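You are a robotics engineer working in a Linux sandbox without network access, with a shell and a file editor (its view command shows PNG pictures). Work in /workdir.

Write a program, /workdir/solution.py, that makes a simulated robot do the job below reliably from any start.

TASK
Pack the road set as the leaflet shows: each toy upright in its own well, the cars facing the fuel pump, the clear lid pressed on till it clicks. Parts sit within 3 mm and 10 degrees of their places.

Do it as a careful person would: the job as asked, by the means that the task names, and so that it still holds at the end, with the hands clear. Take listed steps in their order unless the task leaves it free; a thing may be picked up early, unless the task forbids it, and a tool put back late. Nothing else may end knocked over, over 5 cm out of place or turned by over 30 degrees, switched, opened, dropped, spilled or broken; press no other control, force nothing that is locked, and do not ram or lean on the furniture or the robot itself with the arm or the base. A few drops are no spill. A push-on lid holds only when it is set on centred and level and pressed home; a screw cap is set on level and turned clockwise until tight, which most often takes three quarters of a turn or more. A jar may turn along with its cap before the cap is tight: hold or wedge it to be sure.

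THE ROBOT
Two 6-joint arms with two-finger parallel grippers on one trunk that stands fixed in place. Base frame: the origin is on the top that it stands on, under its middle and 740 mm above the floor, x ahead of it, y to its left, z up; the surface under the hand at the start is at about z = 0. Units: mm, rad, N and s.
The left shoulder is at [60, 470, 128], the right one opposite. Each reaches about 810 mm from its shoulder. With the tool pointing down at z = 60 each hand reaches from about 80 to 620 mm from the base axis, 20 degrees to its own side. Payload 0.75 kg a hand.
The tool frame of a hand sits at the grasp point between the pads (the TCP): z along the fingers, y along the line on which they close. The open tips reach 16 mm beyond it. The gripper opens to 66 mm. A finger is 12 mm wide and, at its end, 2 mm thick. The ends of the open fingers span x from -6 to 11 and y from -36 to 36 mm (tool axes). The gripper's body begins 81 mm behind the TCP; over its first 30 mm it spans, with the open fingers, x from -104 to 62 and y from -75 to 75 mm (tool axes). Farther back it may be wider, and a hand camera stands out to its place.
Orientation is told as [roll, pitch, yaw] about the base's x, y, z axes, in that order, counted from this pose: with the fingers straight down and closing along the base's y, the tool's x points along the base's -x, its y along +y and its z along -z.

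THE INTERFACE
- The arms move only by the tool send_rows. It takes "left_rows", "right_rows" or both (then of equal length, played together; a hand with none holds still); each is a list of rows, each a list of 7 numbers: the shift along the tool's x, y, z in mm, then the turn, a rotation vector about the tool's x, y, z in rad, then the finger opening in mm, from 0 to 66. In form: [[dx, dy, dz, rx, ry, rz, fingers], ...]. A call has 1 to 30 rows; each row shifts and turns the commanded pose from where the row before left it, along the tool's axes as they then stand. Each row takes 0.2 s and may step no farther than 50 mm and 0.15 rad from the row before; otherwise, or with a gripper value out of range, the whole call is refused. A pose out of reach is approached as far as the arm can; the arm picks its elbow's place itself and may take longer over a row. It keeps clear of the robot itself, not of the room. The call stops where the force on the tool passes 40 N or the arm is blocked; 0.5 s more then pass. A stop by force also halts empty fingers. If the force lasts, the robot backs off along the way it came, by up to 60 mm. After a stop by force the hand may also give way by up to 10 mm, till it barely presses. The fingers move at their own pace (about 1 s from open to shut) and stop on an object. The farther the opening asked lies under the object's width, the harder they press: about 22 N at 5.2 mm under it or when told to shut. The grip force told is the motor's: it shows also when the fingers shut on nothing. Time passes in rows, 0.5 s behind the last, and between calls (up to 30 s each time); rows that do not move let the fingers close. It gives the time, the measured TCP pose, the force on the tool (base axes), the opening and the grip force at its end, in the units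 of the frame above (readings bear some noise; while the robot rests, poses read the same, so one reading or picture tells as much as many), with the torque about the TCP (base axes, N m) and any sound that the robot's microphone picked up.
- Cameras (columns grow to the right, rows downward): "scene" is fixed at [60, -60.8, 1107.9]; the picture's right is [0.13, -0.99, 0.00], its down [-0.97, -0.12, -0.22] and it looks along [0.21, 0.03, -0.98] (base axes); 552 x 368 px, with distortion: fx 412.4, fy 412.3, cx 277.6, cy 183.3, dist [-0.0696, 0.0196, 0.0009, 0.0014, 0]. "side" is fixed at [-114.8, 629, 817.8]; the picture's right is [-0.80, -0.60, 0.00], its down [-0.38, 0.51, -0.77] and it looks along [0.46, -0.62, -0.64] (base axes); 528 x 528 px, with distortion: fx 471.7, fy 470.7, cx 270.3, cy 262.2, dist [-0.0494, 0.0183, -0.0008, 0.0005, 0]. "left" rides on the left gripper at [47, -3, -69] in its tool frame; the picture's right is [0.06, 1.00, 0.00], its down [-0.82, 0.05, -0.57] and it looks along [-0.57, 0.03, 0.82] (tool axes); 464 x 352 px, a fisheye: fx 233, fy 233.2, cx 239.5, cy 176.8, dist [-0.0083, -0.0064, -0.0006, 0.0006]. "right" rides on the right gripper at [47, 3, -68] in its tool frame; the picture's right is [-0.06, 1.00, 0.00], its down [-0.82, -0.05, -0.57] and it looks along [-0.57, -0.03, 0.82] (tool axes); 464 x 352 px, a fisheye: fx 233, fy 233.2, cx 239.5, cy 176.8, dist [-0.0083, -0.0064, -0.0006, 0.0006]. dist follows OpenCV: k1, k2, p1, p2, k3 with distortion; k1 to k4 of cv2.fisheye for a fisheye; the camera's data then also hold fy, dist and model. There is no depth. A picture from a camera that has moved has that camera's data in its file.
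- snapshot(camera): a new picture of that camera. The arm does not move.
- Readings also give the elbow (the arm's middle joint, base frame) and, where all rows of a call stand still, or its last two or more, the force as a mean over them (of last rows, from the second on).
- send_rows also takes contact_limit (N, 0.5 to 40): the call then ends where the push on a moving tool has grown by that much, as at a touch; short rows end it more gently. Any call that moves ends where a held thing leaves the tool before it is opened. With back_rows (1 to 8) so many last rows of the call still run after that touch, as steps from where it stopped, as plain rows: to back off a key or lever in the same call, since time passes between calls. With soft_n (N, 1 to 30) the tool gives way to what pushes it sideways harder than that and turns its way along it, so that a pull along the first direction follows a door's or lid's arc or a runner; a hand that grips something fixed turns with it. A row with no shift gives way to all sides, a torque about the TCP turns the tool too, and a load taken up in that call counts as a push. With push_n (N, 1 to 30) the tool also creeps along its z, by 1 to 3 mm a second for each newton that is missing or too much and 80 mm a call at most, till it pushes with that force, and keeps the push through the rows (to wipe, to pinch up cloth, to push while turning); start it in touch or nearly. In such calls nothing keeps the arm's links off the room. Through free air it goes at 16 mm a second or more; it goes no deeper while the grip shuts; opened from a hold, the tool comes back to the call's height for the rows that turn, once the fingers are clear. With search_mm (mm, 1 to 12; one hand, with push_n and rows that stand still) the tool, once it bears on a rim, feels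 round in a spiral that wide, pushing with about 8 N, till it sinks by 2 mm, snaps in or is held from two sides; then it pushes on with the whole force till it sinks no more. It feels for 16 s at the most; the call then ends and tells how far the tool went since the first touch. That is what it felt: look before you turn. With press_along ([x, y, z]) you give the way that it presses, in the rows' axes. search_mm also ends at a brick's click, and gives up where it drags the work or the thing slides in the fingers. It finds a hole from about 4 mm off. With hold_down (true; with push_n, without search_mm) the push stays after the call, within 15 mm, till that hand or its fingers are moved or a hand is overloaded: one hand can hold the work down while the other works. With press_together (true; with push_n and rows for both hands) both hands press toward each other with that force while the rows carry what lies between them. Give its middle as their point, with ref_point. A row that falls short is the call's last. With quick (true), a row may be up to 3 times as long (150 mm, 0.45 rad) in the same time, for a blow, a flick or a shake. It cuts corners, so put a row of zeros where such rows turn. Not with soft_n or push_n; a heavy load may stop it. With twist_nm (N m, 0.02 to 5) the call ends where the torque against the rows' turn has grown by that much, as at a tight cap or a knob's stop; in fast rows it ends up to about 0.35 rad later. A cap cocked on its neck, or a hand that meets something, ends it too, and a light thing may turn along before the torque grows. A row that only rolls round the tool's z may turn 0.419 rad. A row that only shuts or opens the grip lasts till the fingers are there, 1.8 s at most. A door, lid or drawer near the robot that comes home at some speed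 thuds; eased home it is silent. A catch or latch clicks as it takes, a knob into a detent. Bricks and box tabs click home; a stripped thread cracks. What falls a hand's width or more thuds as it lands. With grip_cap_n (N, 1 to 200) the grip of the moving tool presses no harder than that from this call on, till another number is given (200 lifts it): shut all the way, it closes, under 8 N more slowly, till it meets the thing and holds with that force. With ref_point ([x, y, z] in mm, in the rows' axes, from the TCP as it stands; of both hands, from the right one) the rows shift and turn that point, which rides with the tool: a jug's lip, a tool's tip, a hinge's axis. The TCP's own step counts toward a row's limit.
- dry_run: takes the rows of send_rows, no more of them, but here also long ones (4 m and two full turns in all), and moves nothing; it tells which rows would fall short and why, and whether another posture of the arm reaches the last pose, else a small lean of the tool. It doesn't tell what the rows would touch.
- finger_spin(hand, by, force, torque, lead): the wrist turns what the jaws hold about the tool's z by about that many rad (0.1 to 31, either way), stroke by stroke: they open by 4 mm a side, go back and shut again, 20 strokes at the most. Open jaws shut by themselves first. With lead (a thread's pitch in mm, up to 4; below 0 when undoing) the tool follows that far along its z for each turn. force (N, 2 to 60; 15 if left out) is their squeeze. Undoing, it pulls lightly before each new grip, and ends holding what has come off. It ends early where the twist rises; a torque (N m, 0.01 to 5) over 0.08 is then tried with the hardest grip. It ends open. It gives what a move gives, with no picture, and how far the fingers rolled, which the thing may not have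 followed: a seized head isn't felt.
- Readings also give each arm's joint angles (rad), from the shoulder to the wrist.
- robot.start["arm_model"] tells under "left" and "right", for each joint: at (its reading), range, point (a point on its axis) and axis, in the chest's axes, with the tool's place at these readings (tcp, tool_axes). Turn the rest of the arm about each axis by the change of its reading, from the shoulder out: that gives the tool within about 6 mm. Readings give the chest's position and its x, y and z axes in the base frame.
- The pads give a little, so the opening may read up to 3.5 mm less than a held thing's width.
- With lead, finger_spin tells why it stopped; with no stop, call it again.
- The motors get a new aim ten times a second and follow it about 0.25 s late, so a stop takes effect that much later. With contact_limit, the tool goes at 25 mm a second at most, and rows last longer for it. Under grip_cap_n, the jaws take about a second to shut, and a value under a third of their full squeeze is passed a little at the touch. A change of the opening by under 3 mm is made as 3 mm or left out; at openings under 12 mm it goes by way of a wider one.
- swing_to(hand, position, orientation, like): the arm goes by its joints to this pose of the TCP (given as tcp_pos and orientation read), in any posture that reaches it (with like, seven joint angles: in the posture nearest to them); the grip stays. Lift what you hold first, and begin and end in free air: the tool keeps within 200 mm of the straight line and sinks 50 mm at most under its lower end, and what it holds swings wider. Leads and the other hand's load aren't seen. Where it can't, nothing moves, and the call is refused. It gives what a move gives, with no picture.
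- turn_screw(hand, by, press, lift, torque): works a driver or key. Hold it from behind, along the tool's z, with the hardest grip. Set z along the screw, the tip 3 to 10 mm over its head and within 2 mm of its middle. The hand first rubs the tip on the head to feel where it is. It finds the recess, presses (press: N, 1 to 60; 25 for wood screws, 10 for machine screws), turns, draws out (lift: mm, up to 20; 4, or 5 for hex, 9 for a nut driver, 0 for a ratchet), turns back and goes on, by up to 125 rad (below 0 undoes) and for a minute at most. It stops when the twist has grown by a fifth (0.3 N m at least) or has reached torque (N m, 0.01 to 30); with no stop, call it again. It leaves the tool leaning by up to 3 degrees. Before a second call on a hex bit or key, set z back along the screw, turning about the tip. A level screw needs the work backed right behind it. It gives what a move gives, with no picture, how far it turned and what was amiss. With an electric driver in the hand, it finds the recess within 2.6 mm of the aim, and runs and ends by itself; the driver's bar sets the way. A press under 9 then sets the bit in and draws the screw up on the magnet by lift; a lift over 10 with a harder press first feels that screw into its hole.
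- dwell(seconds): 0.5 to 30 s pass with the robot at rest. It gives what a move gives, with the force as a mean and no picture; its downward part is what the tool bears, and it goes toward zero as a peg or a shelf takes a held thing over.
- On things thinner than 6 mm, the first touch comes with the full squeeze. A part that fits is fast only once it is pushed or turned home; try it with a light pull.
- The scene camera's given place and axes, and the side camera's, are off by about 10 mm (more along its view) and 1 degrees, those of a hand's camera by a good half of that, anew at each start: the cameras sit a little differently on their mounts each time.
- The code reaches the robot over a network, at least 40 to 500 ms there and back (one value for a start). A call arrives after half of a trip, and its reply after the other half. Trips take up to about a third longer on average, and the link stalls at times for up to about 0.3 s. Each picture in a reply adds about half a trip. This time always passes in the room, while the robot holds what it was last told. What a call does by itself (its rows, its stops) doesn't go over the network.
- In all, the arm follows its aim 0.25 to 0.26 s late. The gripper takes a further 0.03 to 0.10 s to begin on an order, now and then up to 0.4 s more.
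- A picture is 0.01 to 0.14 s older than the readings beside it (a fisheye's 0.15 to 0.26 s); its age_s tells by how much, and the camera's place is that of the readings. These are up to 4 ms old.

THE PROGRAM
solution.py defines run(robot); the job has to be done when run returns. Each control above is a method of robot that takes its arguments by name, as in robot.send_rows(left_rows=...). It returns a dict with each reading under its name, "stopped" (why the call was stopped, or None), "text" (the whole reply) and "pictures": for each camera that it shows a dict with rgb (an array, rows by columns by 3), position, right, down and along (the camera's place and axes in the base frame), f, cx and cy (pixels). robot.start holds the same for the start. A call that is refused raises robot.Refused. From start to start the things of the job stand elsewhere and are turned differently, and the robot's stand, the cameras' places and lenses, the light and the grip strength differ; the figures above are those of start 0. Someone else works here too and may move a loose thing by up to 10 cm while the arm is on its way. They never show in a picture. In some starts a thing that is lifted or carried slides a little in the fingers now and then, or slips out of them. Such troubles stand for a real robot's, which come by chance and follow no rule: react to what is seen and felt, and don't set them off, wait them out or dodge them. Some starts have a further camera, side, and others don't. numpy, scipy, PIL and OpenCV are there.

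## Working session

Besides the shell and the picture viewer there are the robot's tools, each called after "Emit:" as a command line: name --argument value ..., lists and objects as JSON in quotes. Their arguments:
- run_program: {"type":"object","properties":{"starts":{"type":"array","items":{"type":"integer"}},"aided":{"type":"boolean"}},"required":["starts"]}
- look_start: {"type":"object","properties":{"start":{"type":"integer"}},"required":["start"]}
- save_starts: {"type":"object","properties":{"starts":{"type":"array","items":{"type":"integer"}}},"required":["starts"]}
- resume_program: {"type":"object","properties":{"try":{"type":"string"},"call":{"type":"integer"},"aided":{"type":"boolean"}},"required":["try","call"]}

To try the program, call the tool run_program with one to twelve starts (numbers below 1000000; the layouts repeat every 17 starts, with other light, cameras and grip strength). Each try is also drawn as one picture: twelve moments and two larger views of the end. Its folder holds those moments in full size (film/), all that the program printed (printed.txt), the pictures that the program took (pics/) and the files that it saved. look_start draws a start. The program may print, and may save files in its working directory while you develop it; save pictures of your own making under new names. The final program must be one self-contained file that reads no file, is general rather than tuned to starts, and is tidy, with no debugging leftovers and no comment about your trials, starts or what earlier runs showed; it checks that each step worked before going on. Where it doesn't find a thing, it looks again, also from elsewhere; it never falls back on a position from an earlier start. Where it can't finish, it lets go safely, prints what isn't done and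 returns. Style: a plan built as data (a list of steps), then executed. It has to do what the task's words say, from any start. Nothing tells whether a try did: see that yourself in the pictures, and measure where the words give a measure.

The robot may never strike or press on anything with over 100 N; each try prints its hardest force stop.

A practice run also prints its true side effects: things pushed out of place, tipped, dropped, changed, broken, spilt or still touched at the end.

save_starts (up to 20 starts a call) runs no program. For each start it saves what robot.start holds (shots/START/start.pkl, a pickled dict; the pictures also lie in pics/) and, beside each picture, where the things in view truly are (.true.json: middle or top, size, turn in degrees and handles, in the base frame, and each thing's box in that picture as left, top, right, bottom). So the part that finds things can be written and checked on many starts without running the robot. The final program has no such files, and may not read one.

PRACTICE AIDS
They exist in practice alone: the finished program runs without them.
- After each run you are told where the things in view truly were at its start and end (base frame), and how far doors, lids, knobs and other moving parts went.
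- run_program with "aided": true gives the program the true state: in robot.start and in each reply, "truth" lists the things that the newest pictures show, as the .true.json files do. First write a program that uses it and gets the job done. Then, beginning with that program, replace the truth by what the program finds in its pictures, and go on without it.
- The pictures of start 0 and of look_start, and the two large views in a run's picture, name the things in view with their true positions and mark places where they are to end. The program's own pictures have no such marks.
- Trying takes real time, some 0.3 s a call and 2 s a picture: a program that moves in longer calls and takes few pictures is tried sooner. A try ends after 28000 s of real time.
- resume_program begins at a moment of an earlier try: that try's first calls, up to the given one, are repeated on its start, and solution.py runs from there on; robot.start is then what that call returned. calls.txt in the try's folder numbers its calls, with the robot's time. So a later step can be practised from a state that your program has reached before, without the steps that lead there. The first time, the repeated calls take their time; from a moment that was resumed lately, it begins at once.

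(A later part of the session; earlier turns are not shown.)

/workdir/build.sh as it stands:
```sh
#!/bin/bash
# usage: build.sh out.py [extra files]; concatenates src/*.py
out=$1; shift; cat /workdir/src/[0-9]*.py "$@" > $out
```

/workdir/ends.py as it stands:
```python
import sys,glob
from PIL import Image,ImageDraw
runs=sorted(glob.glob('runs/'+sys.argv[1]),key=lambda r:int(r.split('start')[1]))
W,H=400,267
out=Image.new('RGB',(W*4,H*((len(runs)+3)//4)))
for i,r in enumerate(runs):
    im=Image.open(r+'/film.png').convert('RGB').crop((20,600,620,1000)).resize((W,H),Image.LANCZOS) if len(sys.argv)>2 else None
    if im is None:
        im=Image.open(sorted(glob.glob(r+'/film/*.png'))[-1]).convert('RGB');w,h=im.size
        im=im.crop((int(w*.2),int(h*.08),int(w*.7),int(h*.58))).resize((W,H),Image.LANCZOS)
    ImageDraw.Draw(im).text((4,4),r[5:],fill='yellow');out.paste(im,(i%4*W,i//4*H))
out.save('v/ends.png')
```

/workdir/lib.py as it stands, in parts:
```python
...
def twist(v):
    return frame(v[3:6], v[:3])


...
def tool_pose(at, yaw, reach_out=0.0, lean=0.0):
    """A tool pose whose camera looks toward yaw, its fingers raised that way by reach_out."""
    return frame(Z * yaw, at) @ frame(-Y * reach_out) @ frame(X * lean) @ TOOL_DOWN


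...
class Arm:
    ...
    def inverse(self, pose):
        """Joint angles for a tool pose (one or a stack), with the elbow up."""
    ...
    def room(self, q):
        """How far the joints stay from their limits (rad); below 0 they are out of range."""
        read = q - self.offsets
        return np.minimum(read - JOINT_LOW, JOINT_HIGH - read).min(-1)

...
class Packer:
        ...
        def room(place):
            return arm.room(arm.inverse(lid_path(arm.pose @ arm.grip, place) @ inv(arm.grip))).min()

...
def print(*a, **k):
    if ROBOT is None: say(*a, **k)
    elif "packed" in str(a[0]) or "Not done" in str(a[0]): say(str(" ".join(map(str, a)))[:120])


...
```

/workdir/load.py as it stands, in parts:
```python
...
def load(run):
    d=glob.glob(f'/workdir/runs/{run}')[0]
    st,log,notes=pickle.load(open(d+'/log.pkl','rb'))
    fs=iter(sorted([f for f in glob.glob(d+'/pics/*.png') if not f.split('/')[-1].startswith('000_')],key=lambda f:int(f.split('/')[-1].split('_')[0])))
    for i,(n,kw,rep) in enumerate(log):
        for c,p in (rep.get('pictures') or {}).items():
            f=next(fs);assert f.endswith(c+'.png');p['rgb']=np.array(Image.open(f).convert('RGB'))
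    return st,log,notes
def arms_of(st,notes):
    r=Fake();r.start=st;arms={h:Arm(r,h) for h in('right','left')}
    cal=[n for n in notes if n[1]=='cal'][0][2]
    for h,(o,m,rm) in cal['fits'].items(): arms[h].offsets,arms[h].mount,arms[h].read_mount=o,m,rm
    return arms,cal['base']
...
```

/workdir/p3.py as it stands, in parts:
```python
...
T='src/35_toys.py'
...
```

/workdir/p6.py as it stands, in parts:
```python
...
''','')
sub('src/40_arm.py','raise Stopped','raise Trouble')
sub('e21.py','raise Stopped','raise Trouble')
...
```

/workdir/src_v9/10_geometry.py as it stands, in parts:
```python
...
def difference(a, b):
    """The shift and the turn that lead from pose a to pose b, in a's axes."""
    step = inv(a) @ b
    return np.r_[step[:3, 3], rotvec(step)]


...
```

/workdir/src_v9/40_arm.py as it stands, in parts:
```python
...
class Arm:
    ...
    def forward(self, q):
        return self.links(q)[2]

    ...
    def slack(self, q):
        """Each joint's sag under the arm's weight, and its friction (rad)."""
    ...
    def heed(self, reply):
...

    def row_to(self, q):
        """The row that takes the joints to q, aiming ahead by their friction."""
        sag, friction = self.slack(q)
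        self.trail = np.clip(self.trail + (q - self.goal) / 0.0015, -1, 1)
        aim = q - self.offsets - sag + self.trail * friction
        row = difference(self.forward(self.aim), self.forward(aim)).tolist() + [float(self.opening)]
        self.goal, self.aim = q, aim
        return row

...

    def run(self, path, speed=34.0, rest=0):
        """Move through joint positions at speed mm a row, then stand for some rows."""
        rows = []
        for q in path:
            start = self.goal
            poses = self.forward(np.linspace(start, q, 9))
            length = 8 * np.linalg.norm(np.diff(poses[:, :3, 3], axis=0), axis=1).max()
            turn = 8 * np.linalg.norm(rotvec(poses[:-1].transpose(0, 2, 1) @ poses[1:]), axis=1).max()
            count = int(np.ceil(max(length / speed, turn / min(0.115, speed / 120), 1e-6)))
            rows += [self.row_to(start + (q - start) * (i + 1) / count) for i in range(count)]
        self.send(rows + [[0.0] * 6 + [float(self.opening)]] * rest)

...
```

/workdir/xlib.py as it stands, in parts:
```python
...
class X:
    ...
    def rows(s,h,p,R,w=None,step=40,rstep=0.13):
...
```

```bash
cd /workdir && cat dev.py && cat su.py && cat load.py && python su.py '031*' 2>&1 | tail -60
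```

```text
# ------------------------------------------------ development harness
import pickle, time, traceback


LIMIT = 1100
say = print


def print(*a, **k):
    if ROBOT is None: say(*a, **k)
    elif "packed" in str(a[0]) or "Not done" in str(a[0]): say(str(" ".join(map(str, a)))[:120])


class Abort(BaseException):
    pass


class Logged:
    def __init__(self, robot):
        self.robot, self.start, self.Refused, self.log = robot, robot.start, robot.Refused, []
        self.notes = []

    def __getattr__(self, name):
        f = getattr(self.robot, name)

        def call(**kw):
            if len(self.log) > LIMIT: raise Abort()
            rep = f(**kw)
            slim = dict(rep)
            if rep.get("pictures"):
                slim["pictures"] = {c: {k: v for k, v in p.items() if k != "rgb"} for c, p in rep["pictures"].items()}
            self.log.append((name, kw, slim))
            return rep
        return call

    def note(self, tag, **data):
        self.notes.append((len(self.log), tag, data))

    def save(self):
        pickle.dump((self.start, self.log, self.notes), open("log.pkl", "wb"))


ROBOT = None


def note(tag, **data):
    if ROBOT:
        ROBOT.note(tag, **data)
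        if tag == "trouble" and [n[2]["text"] for n in ROBOT.notes if n[1] == "trouble"].count(data["text"]) > 5: raise Abort()


def dump(world):
    return dict(toys=[(t.name, t.pose, WELLS.index(t.well) if t.well else None) for t in world.toys], fixtures=[(t.name, t.pose) for t in world.fixtures],
                mat=world.mat and world.mat.pose, lid=world.lid and world.lid.pose, base=world.base.pose)


main = run


def experiment(robot):
    main(robot)


def run(robot):
    np.set_printoptions(suppress=True, linewidth=200, precision=2)
    global ROBOT
    robot = ROBOT = Logged(robot)
    try:
        experiment(robot)
    except Abort:
        say("ABORTED")
    except Exception:
        say(traceback.format_exc()[-900:])
    finally:
        robot.save()
from lib import *
import pickle,sys,glob
np.set_printoptions(suppress=True,linewidth=250,formatter={'float':lambda x:f'{x:.1f}'})
def d6(v): return '['+' '.join(f'{x:.1f}' for x in v[:3])+'|'+' '.join(f'{x/DEG:.0f}' for x in v[3:])+']'
# su.py RUNS [-v]: one line per transfer (only the eventful ones without -v)
for run in sorted(glob.glob('runs/'+sys.argv[1])):
    st,log,notes=pickle.load(open(run+'/log.pkl','rb'));lines=[''];packed=[]
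    for i,tag,d in notes:
        if tag=='plan': lines.append(f"{i} {d['name'][:7]} {d['arm'][0]} ro{-np.arcsin(d['tool'][2,0])/DEG:.0f}{' RESCUE%d'%d['rescue'] if 'rescue' in d else '' if d['well'] else ' STAGE'}")
        elif tag in('seat','lid seat'): lines[-1]+=f" {d6(d['off'])}"
        elif tag=='lid hover': lines[-1]+=' h'
        elif tag=='press': lines[-1]+=f" press:{d['heard']}"
        elif tag=='released': lines[-1]+=' IN'
        elif tag=='track' and d['packed']: packed.append((d['merit'],d['name']))
        elif tag=='stock':
            if len(packed)>14: lines.append(f"   {i} stock min {' '.join(f'{n}:{m:.2f}' for m,n in sorted(packed[-15:])[:3])} missing {d['missing']}")
            packed=[]
        elif tag=='survey' and d['missing']: lines.append(f"   survey missing {d['missing']}")
        elif tag=='trouble': lines.append(f"   {i} !! {d['text'][:90]}"+('\n'+d['trace'][-500:] if d.get('trace') else ''))
        if tag=='plan': packed=[]
    print(run,'transfers',sum(n[1]=='plan' for n in notes),'staged',sum('STAGE' in l for l in lines))
    for l,nx in zip(lines,lines[1:]+['']):
        if l and('-v' in sys.argv or '!!' in nx or not(l.endswith('STAGE') or l.endswith('IN') and l.count('[')==1)): print(' ',l)
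from lib import *
import pickle,glob
from PIL import Image
np.set_printoptions(suppress=True,linewidth=170,precision=2)
class Fake: pass
def load(run):
    d=glob.glob(f'/workdir/runs/{run}')[0]
    st,log,notes=pickle.load(open(d+'/log.pkl','rb'))
    fs=iter(sorted([f for f in glob.glob(d+'/pics/*.png') if not f.split('/')[-1].startswith('000_')],key=lambda f:int(f.split('/')[-1].split('_')[0])))
    for i,(n,kw,rep) in enumerate(log):
        for c,p in (rep.get('pictures') or {}).items():
            f=next(fs);assert f.endswith(c+'.png');p['rgb']=np.array(Image.open(f).convert('RGB'))
    return st,log,notes
def arms_of(st,notes):
    r=Fake();r.start=st;arms={h:Arm(r,h) for h in('right','left')}
    cal=[n for n in notes if n[1]=='cal'][0][2]
    for h,(o,m,rm) in cal['fits'].items(): arms[h].offsets,arms[h].mount,arms[h].read_mount=o,m,rm
    return arms,cal['base']
def pic(log,i,arms):
    c,d=list(log[i][2]['pictures'].items())[0];p=Picture(d);p.index=i
    if c in arms:
        a=arms[c];p.arm=a;p.opening=[l[2][c+'_width'] for l in log[:i] if c+'_width' in l[2]][-1]
        a.reply=[l[2] for l in log[:i] if c+'_width' in l[2]][-1];p.joints=a.joints-a.offsets;p.pose=a.forward(p.joints+a.offsets)@a.mount
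    return p
def bgr(p): return np.clip(p.rgb[...,::-1],0,255).astype(np.uint8).copy()
def closeup(p,c,half=45,n=240,up=Z):
    "virtual pinhole view centred on world point c"
    z=unit(c-p.pose[:3,3]);x=unit(np.cross(z,up));y=np.cross(z,x)
    g=np.linspace(-half,half,n);P=c+g[None,:,None]*x+g[:,None,None]*y
    im=cv2.remap(bgr(p),p.pixels(P).astype(np.float32),None,cv2.INTER_CUBIC)
    def proj(W):
        d=W-p.pose[:3,3];s=np.linalg.norm(c-p.pose[:3,3])/(d@z)
        return (np.stack([d@x*s,d@y*s],-1)+half)*(n-1)/2/half
    return im,proj
runs/031_start25655 transfers 17 staged 0
  327 blue ca r ro-7
     334 !! the fingers missed the blue car
     432 stock min drum:0.47 cone:0.53 traffic light:0.53 missing []
  432 lid l ro-10 h h h [-0.6 0.1 -0.3|0 0 0] press:snap
runs/031_start276481 transfers 17 staged 0
     407 stock min traffic light:0.51 drum:0.54 cone:0.59 missing []
  407 lid l ro-10
     416 !! the left arm was stopped: stopped in row 3 (left hand): the held thing left the tool; the 
  430 lid l ro-10 h h [-0.1 0.5 -0.2|0 0 0] press:snap
runs/031_start284230 transfers 17 staged 1
  339 blue ca r ro7 [0.0 0.5 3.7|-0 0 -1] [-0.7 -0.6 -0.7|-0 0 -0] IN
     425 stock min traffic light:0.50 drum:0.57 cone:0.63 missing []
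  425 lid l ro10 h h [0.2 0.3 0.5|-0 -0 -0] press:snap
runs/031_start794394 transfers 19 staged 2
  308 red car r ro-22 STAGE
     317 !! the right arm was stopped: stopped in row 6 (right hand): the held thing left the tool; th
  368 blue ca r ro-7
     377 !! the right arm was stopped: stopped in row 5 (right hand): the held thing left the tool; th
     473 stock min traffic light:0.43 drum:0.50 cone:0.54 missing []
  473 lid l ro10 h h [-0.1 1.1 0.2|1 -0 -0] press:snap
```

```bash
cd /workdir && cat > rw.py <<'E'
import pickle,glob,sys,numpy as np
out=[]
for run in sorted(sum([glob.glob('runs/'+a) for a in sys.argv[1:]],[])):
    try: st,log,notes=pickle.load(open(run+'/log.pkl','rb'))
    except Exception: continue
    for i,(n,kw,rep) in enumerate(log):
        if n=='send_rows':
            for h in('left','right'):
                if h+'_rows' in kw:
                    r=np.array(kw[h+'_rows']);L=np.linalg.norm(r[:,:3],axis=1);T=np.linalg.norm(r[:,3:6],axis=1)
                    out.append((L.max(),T.max(),run,i,h,L.argmax(),T.argmax(),len(r)))
print(len(out))
for o in sorted(out,key=lambda o:-o[0])[:12]: print('%.1f %.3f'%o[:2],o[2:])
print()
for o in sorted(out,key=lambda o:-o[1])[:12]: print('%.1f %.3f'%o[:2],o[2:])
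L=np.array([o[0] for o in out]);print([(t,(L>t).sum()) for t in(40,42,44,46,48)])
E
python rw.py '018*' '020*' '031*' '015*'; grep -n "refus" -i runs/030_start794394/calls.txt | head
```

```text
12381
49.9 0.111 ('runs/015_start4', 238, 'right', np.int64(11), np.int64(10), 23)
49.9 0.112 ('runs/020_start174', 303, 'right', np.int64(11), np.int64(10), 23)
49.8 0.114 ('runs/020_start336', 278, 'right', np.int64(0), np.int64(29), 30)
47.7 0.118 ('runs/018_start1', 341, 'left', np.int64(0), np.int64(0), 21)
46.6 0.110 ('runs/018_start3', 713, 'right', np.int64(0), np.int64(0), 23)
46.6 0.085 ('runs/018_start1', 234, 'left', np.int64(0), np.int64(0), 23)
46.6 0.077 ('runs/015_start16', 332, 'left', np.int64(0), np.int64(0), 25)
46.6 0.105 ('runs/018_start9', 357, 'left', np.int64(0), np.int64(0), 24)
46.6 0.098 ('runs/018_start1', 666, 'right', np.int64(0), np.int64(0), 24)
46.5 0.100 ('runs/015_start11', 516, 'left', np.int64(0), np.int64(0), 24)
46.4 0.101 ('runs/018_start14', 609, 'right', np.int64(0), np.int64(0), 24)
46.4 0.111 ('runs/018_start14', 657, 'right', np.int64(0), np.int64(0), 23)

26.1 0.136 ('runs/015_start4', 401, 'left', np.int64(0), np.int64(0), 19)
26.0 0.136 ('runs/015_start7', 393, 'left', np.int64(0), np.int64(0), 19)
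28.2 0.136 ('runs/015_start13', 33, 'left', np.int64(0), np.int64(0), 30)
28.2 0.136 ('runs/018_start13', 48, 'left', np.int64(0), np.int64(0), 30)
28.3 0.136 ('runs/020_start336', 48, 'left', np.int64(0), np.int64(0), 30)
44.2 0.136 ('runs/020_start174', 439, 'right', np.int64(0), np.int64(0), 20)
29.0 0.136 ('runs/018_start8', 48, 'left', np.int64(0), np.int64(0), 30)
37.7 0.136 ('runs/018_start9', 118, 'right', np.int64(0), np.int64(0), 30)
29.1 0.136 ('runs/020_start1009', 48, 'left', np.int64(0), np.int64(0), 30)
29.5 0.136 ('runs/015_start15', 33, 'left', np.int64(0), np.int64(0), 30)
29.5 0.136 ('runs/018_start15', 48, 'left', np.int64(0), np.int64(0), 30)
29.5 0.136 ('runs/020_start1001', 48, 'left', np.int64(0), np.int64(0), 30)
[(40, np.int64(182)), (42, np.int64(118)), (44, np.int64(79)), (46, np.int64(20)), (48, np.int64(3))]
```

```bash
cd /workdir && cat ed.py && cat final.sh && python ends.py '030*' && cp -r src src_v10_pre && python - <<'E'
import re
p='src/40_arm.py';s=open(p).read()
old=s[s.index('    def row_to(self, q):'):s.index('    def run(self, path')]
new='''    def rows_to(self, q):
        """The row that takes the joints to q, aiming ahead by their friction; it is split if that makes it too long."""
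        sag, friction = self.slack(q)
        self.trail = np.clip(self.trail + (q - self.goal) / 0.0015, -1, 1)
        aim = q - self.offsets - sag + self.trail * friction
        step = difference(self.forward(self.aim), self.forward(aim))
        count = 1 + int(max(np.linalg.norm(step[:3]) / 47, np.linalg.norm(step[3:]) / 0.14))
        poses = self.forward(np.linspace(self.aim, aim, count + 1))
        self.goal, self.aim = q, aim
        return [difference(*pair).tolist() + [float(self.opening)] for pair in zip(poses, poses[1:])]

    def send(self, rows, **options):
        for first in range(0, len(rows), 30):
            try:
                reply = self.robot.send_rows(**{f"{self.name}_rows": rows[first:first + 30]}, **options)
            except self.robot.Refused as refusal:
                reply = {**self.reply, "stopped": f"refused ({refusal})"}
            self.heed(reply)

'''
s=s.replace(old,new)
s=s.replace('''            rows += [self.row_to(start + (q - start) * (i + 1) / count) for i in range(count)]
''','''            for i in range(count):
                rows += self.rows_to(start + (q - start) * (i + 1) / count)
''')
open(p,'w').write(s)
E
grep -n "row_to\|rows_to" src/*.py; rm -rf src_v10_pre; cat src/10_geometry.py | sed -n 1,112p
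```

```text
def sub(f,a,b):
    f='/workdir/'+f;s=open(f).read(); assert s.count(a)==1,(f,a,s.count(a)); open(f,'w').write(s.replace(a,b))
def cut(f,a,b,new=''):
    f='/workdir/'+f;s=open(f).read(); i=s.index(a); j=s.index(b,i) if b else len(s); open(f,'w').write(s[:i]+new+s[j:])
#!/bin/bash
# the program without the development lines
cat /workdir/src/[0-9]*.py | grep -v '#DEV$' | python -c "import sys;print(sys.stdin.read().rstrip())" > ${1:-/workdir/solution.py}
src/40_arm.py:146:    def rows_to(self, q):
src/40_arm.py:175:                rows += self.rows_to(start + (q - start) * (i + 1) / count)
"""Packs the road set: each toy into its well, in the leaflet's order, and then the lid.

The hands and their cameras are calibrated on the base's pattern of wells. The toys are found by fitting
coloured models to the hands' pictures. Each is pinched, regripped on the table where it lies badly or needs
the other arm, tipped into its well under the hand's camera, and checked. The lid is pressed till it clicks.
After any trouble the hands are emptied, the place is looked over, and the step is tried again.

The plan and its execution are at the end of the file.
"""
import itertools
from contextlib import suppress
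from dataclasses import dataclass
from functools import cache, cached_property

import cv2
import numpy as np
from scipy.cluster.vq import kmeans2
from scipy.optimize import least_squares
from scipy.spatial import ConvexHull
from scipy.spatial.distance import cdist
from scipy.spatial.transform import Rotation

# ---------------------------------------------------------------- geometry (mm, rad)

X, Y, Z = np.eye(3)
DEG = np.pi / 180


def unit(v):
    return v / (np.linalg.norm(v, axis=-1, keepdims=True) + 1e-12)


def frame(turn=(0, 0, 0), at=(0, 0, 0)):
    """A 4x4 pose from a rotation (vector or matrix) and a place."""
    turn = np.asarray(turn, float)
    pose = np.eye(4)
    pose[:3, :3] = turn if turn.ndim == 2 else cv2.Rodrigues(turn)[0]
    pose[:3, 3] = at
    return pose


def shift(*at):
    return frame(at=np.ravel(at))


def twist(v):
    return frame(v[3:6], v[:3])


def inv(pose):
    return frame(pose[:3, :3].T, -pose[:3, :3].T @ pose[:3, 3])


def apply(pose, points):
    """Points moved by one pose, or by each of a stack of poses."""
    if pose.ndim == 2:
        return points @ pose[:3, :3].T + pose[:3, 3]
    return points @ pose[:, :3, :3].transpose(0, 2, 1) + pose[:, None, :3, 3]


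def rotvec(pose):
    return Rotation.from_matrix(pose[..., :3, :3]).as_rotvec()


def difference(a, b):
    """The shift and the turn that lead from pose a to pose b, in a's axes."""
    step = inv(a) @ b
    return np.r_[step[:3, 3], rotvec(step)]


def turned(pose, turn, about):
    """The pose turned by a rotation vector about a point, both in the pose's parent frame."""
    return shift(about) @ frame(turn) @ shift(-np.asarray(about, float)) @ pose


def between(a, b, part):
    return a @ twist(difference(a, b) * part)


def heading(pose):
    return np.arctan2(pose[1, 0], pose[0, 0])


def axis_turns(axis, angles):
    """Rotation matrices about one coordinate axis, for an array of angles."""
    i, j = (axis + 1) % 3, (axis + 2) % 3
    out = np.zeros(np.shape(angles) + (3, 3))
    out[..., axis, axis] = 1
    out[..., i, i] = out[..., j, j] = np.cos(angles)
    out[..., j, i] = np.sin(angles)
    out[..., i, j] = -out[..., j, i]
    return out


def frames(turns, places):
    out = np.zeros(turns.shape[:-2] + (4, 4))
    out[..., :3, :3], out[..., :3, 3], out[..., 3, 3] = turns, places, 1
    return out


TOOL_DOWN = frame(np.diag([-1.0, 1.0, -1.0]))


def tool_pose(at, yaw, reach_out=0.0, lean=0.0):
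    """A tool pose whose camera looks toward yaw, its fingers raised that way by reach_out."""
    return frame(Z * yaw, at) @ frame(-Y * reach_out) @ frame(X * lean) @ TOOL_DOWN


class Trouble(Exception):
    """A step did not work out."""
```

View /workdir/v/ends.png

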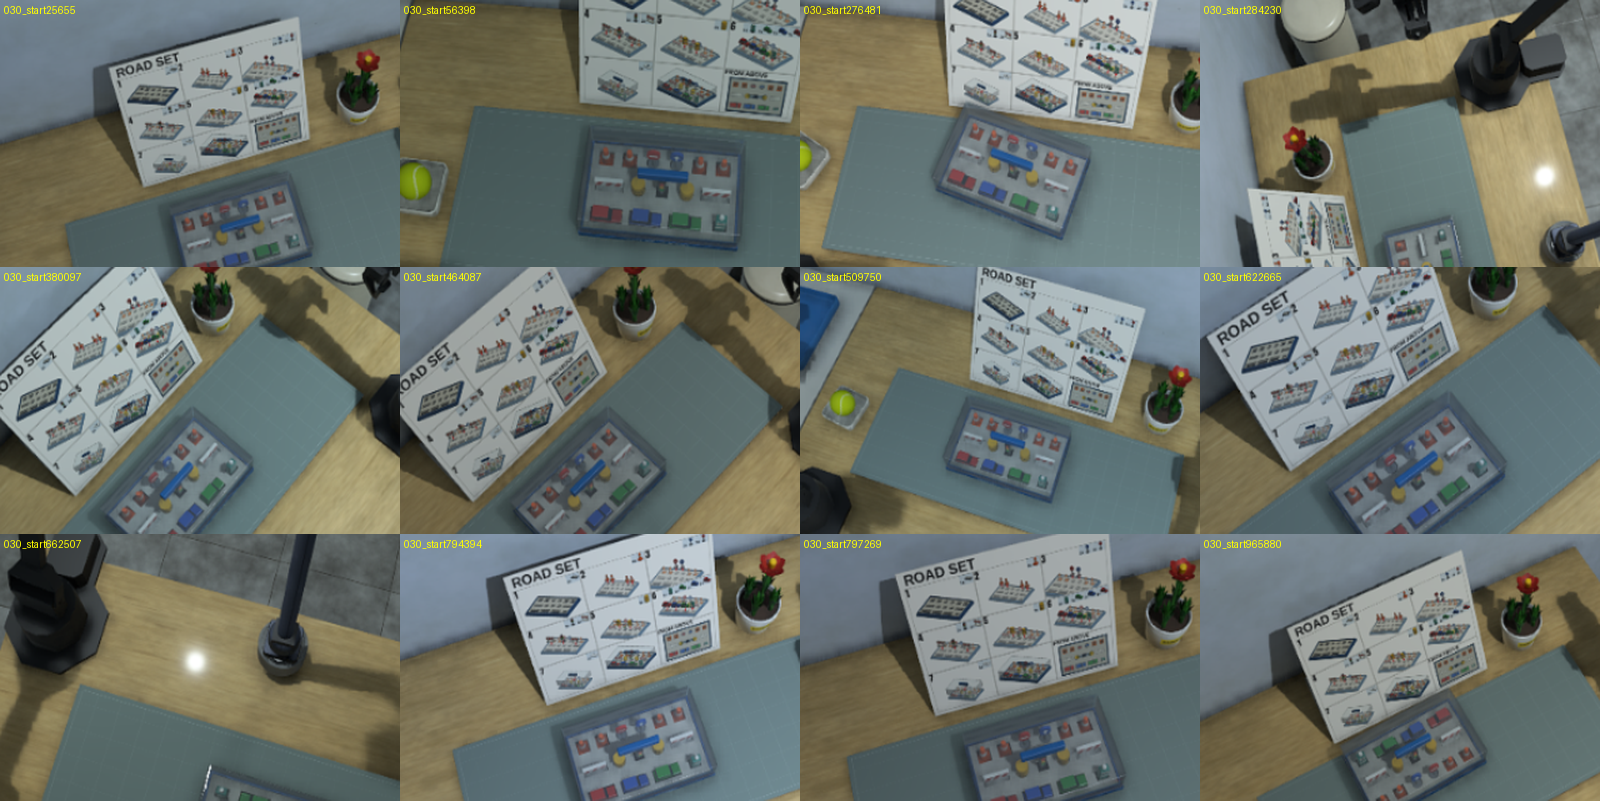

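```bash
cd /workdir && ./final.sh && python lint.py solution.py 120; ./build.sh lib.py dev.py && cat > rt.py <<'E'
from load import *
st,log,notes=pickle.load(open('runs/031_start794394/log.pkl','rb'))
arms,base=arms_of(st,notes)
class R:
    start=st
    class Refused(Exception): pass
    rows=[];refuse=False
    def send_rows(s,**kw):
        if s.refuse: raise s.Refused('row 11 steps farther')
        s.rows+=kw['right_rows'];return dict(st,stopped=None)
a=arms['right'];a.robot=r=R();rng=np.random.default_rng(0)
start=a.forward(a.aim)
for _ in range(300):
    q=a.inverse(tool_pose([rng.uniform(200,560),rng.uniform(-450,0),rng.uniform(100,250)],rng.uniform(-1,1),rng.uniform(-.3,.3)))
    if a.room(q)>0: a.run([q])
rows=np.array(r.rows);print(len(rows),np.linalg.norm(rows[:,:3],axis=1).max(),np.linalg.norm(rows[:,3:6],axis=1).max())
p=start
for w in rows: p=p@twist(w)
print(difference(p,a.forward(a.aim)))
r.refuse=True;a.anchored=True
try: a.run([q+.1])
except Trouble as t: print(t,a.anchored)
E
python rt.py; diff final_030.py solution.py; cp solution.py final_032.py; cp -r src src_v10
```

```text
undefined []
never given __init__ spacing
never given __init__ mark
2310 lines; long: 0 []
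2306 44.192758269600525 0.13489958550964007
[ 0. -0. -0. -0.  0.  0.]
the right arm was stopped: refused (row 11 steps farther) False
945,946c945,946
<     def row_to(self, q):
<         """The row that takes the joints to q, aiming ahead by their friction."""
---
>     def rows_to(self, q):
>         """The row that takes the joints to q, aiming ahead by their friction; it is split if that makes it too long."""
950c950,952
<         row = difference(self.forward(self.aim), self.forward(aim)).tolist() + [float(self.opening)]
---
>         step = difference(self.forward(self.aim), self.forward(aim))
>         count = 1 + int(max(np.linalg.norm(step[:3]) / 47, np.linalg.norm(step[3:]) / 0.14))
>         poses = self.forward(np.linspace(self.aim, aim, count + 1))
952c954
<         return row
---
>         return [difference(*pair).tolist() + [float(self.opening)] for pair in zip(poses, poses[1:])]
956c958,962
<             self.heed(self.robot.send_rows(**{f"{self.name}_rows": rows[first:first + 30]}, **options))
---
>             try:
>                 reply = self.robot.send_rows(**{f"{self.name}_rows": rows[first:first + 30]}, **options)
>             except self.robot.Refused as refusal:
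>                 reply = {**self.reply, "stopped": f"refused ({refusal})"}
>             self.heed(reply)
967c973,974
<             rows += [self.row_to(start + (q - start) * (i + 1) / count) for i in range(count)]
---
>             for i in range(count):
>                 rows += self.rows_to(start + (q - start) * (i + 1) / count)
```

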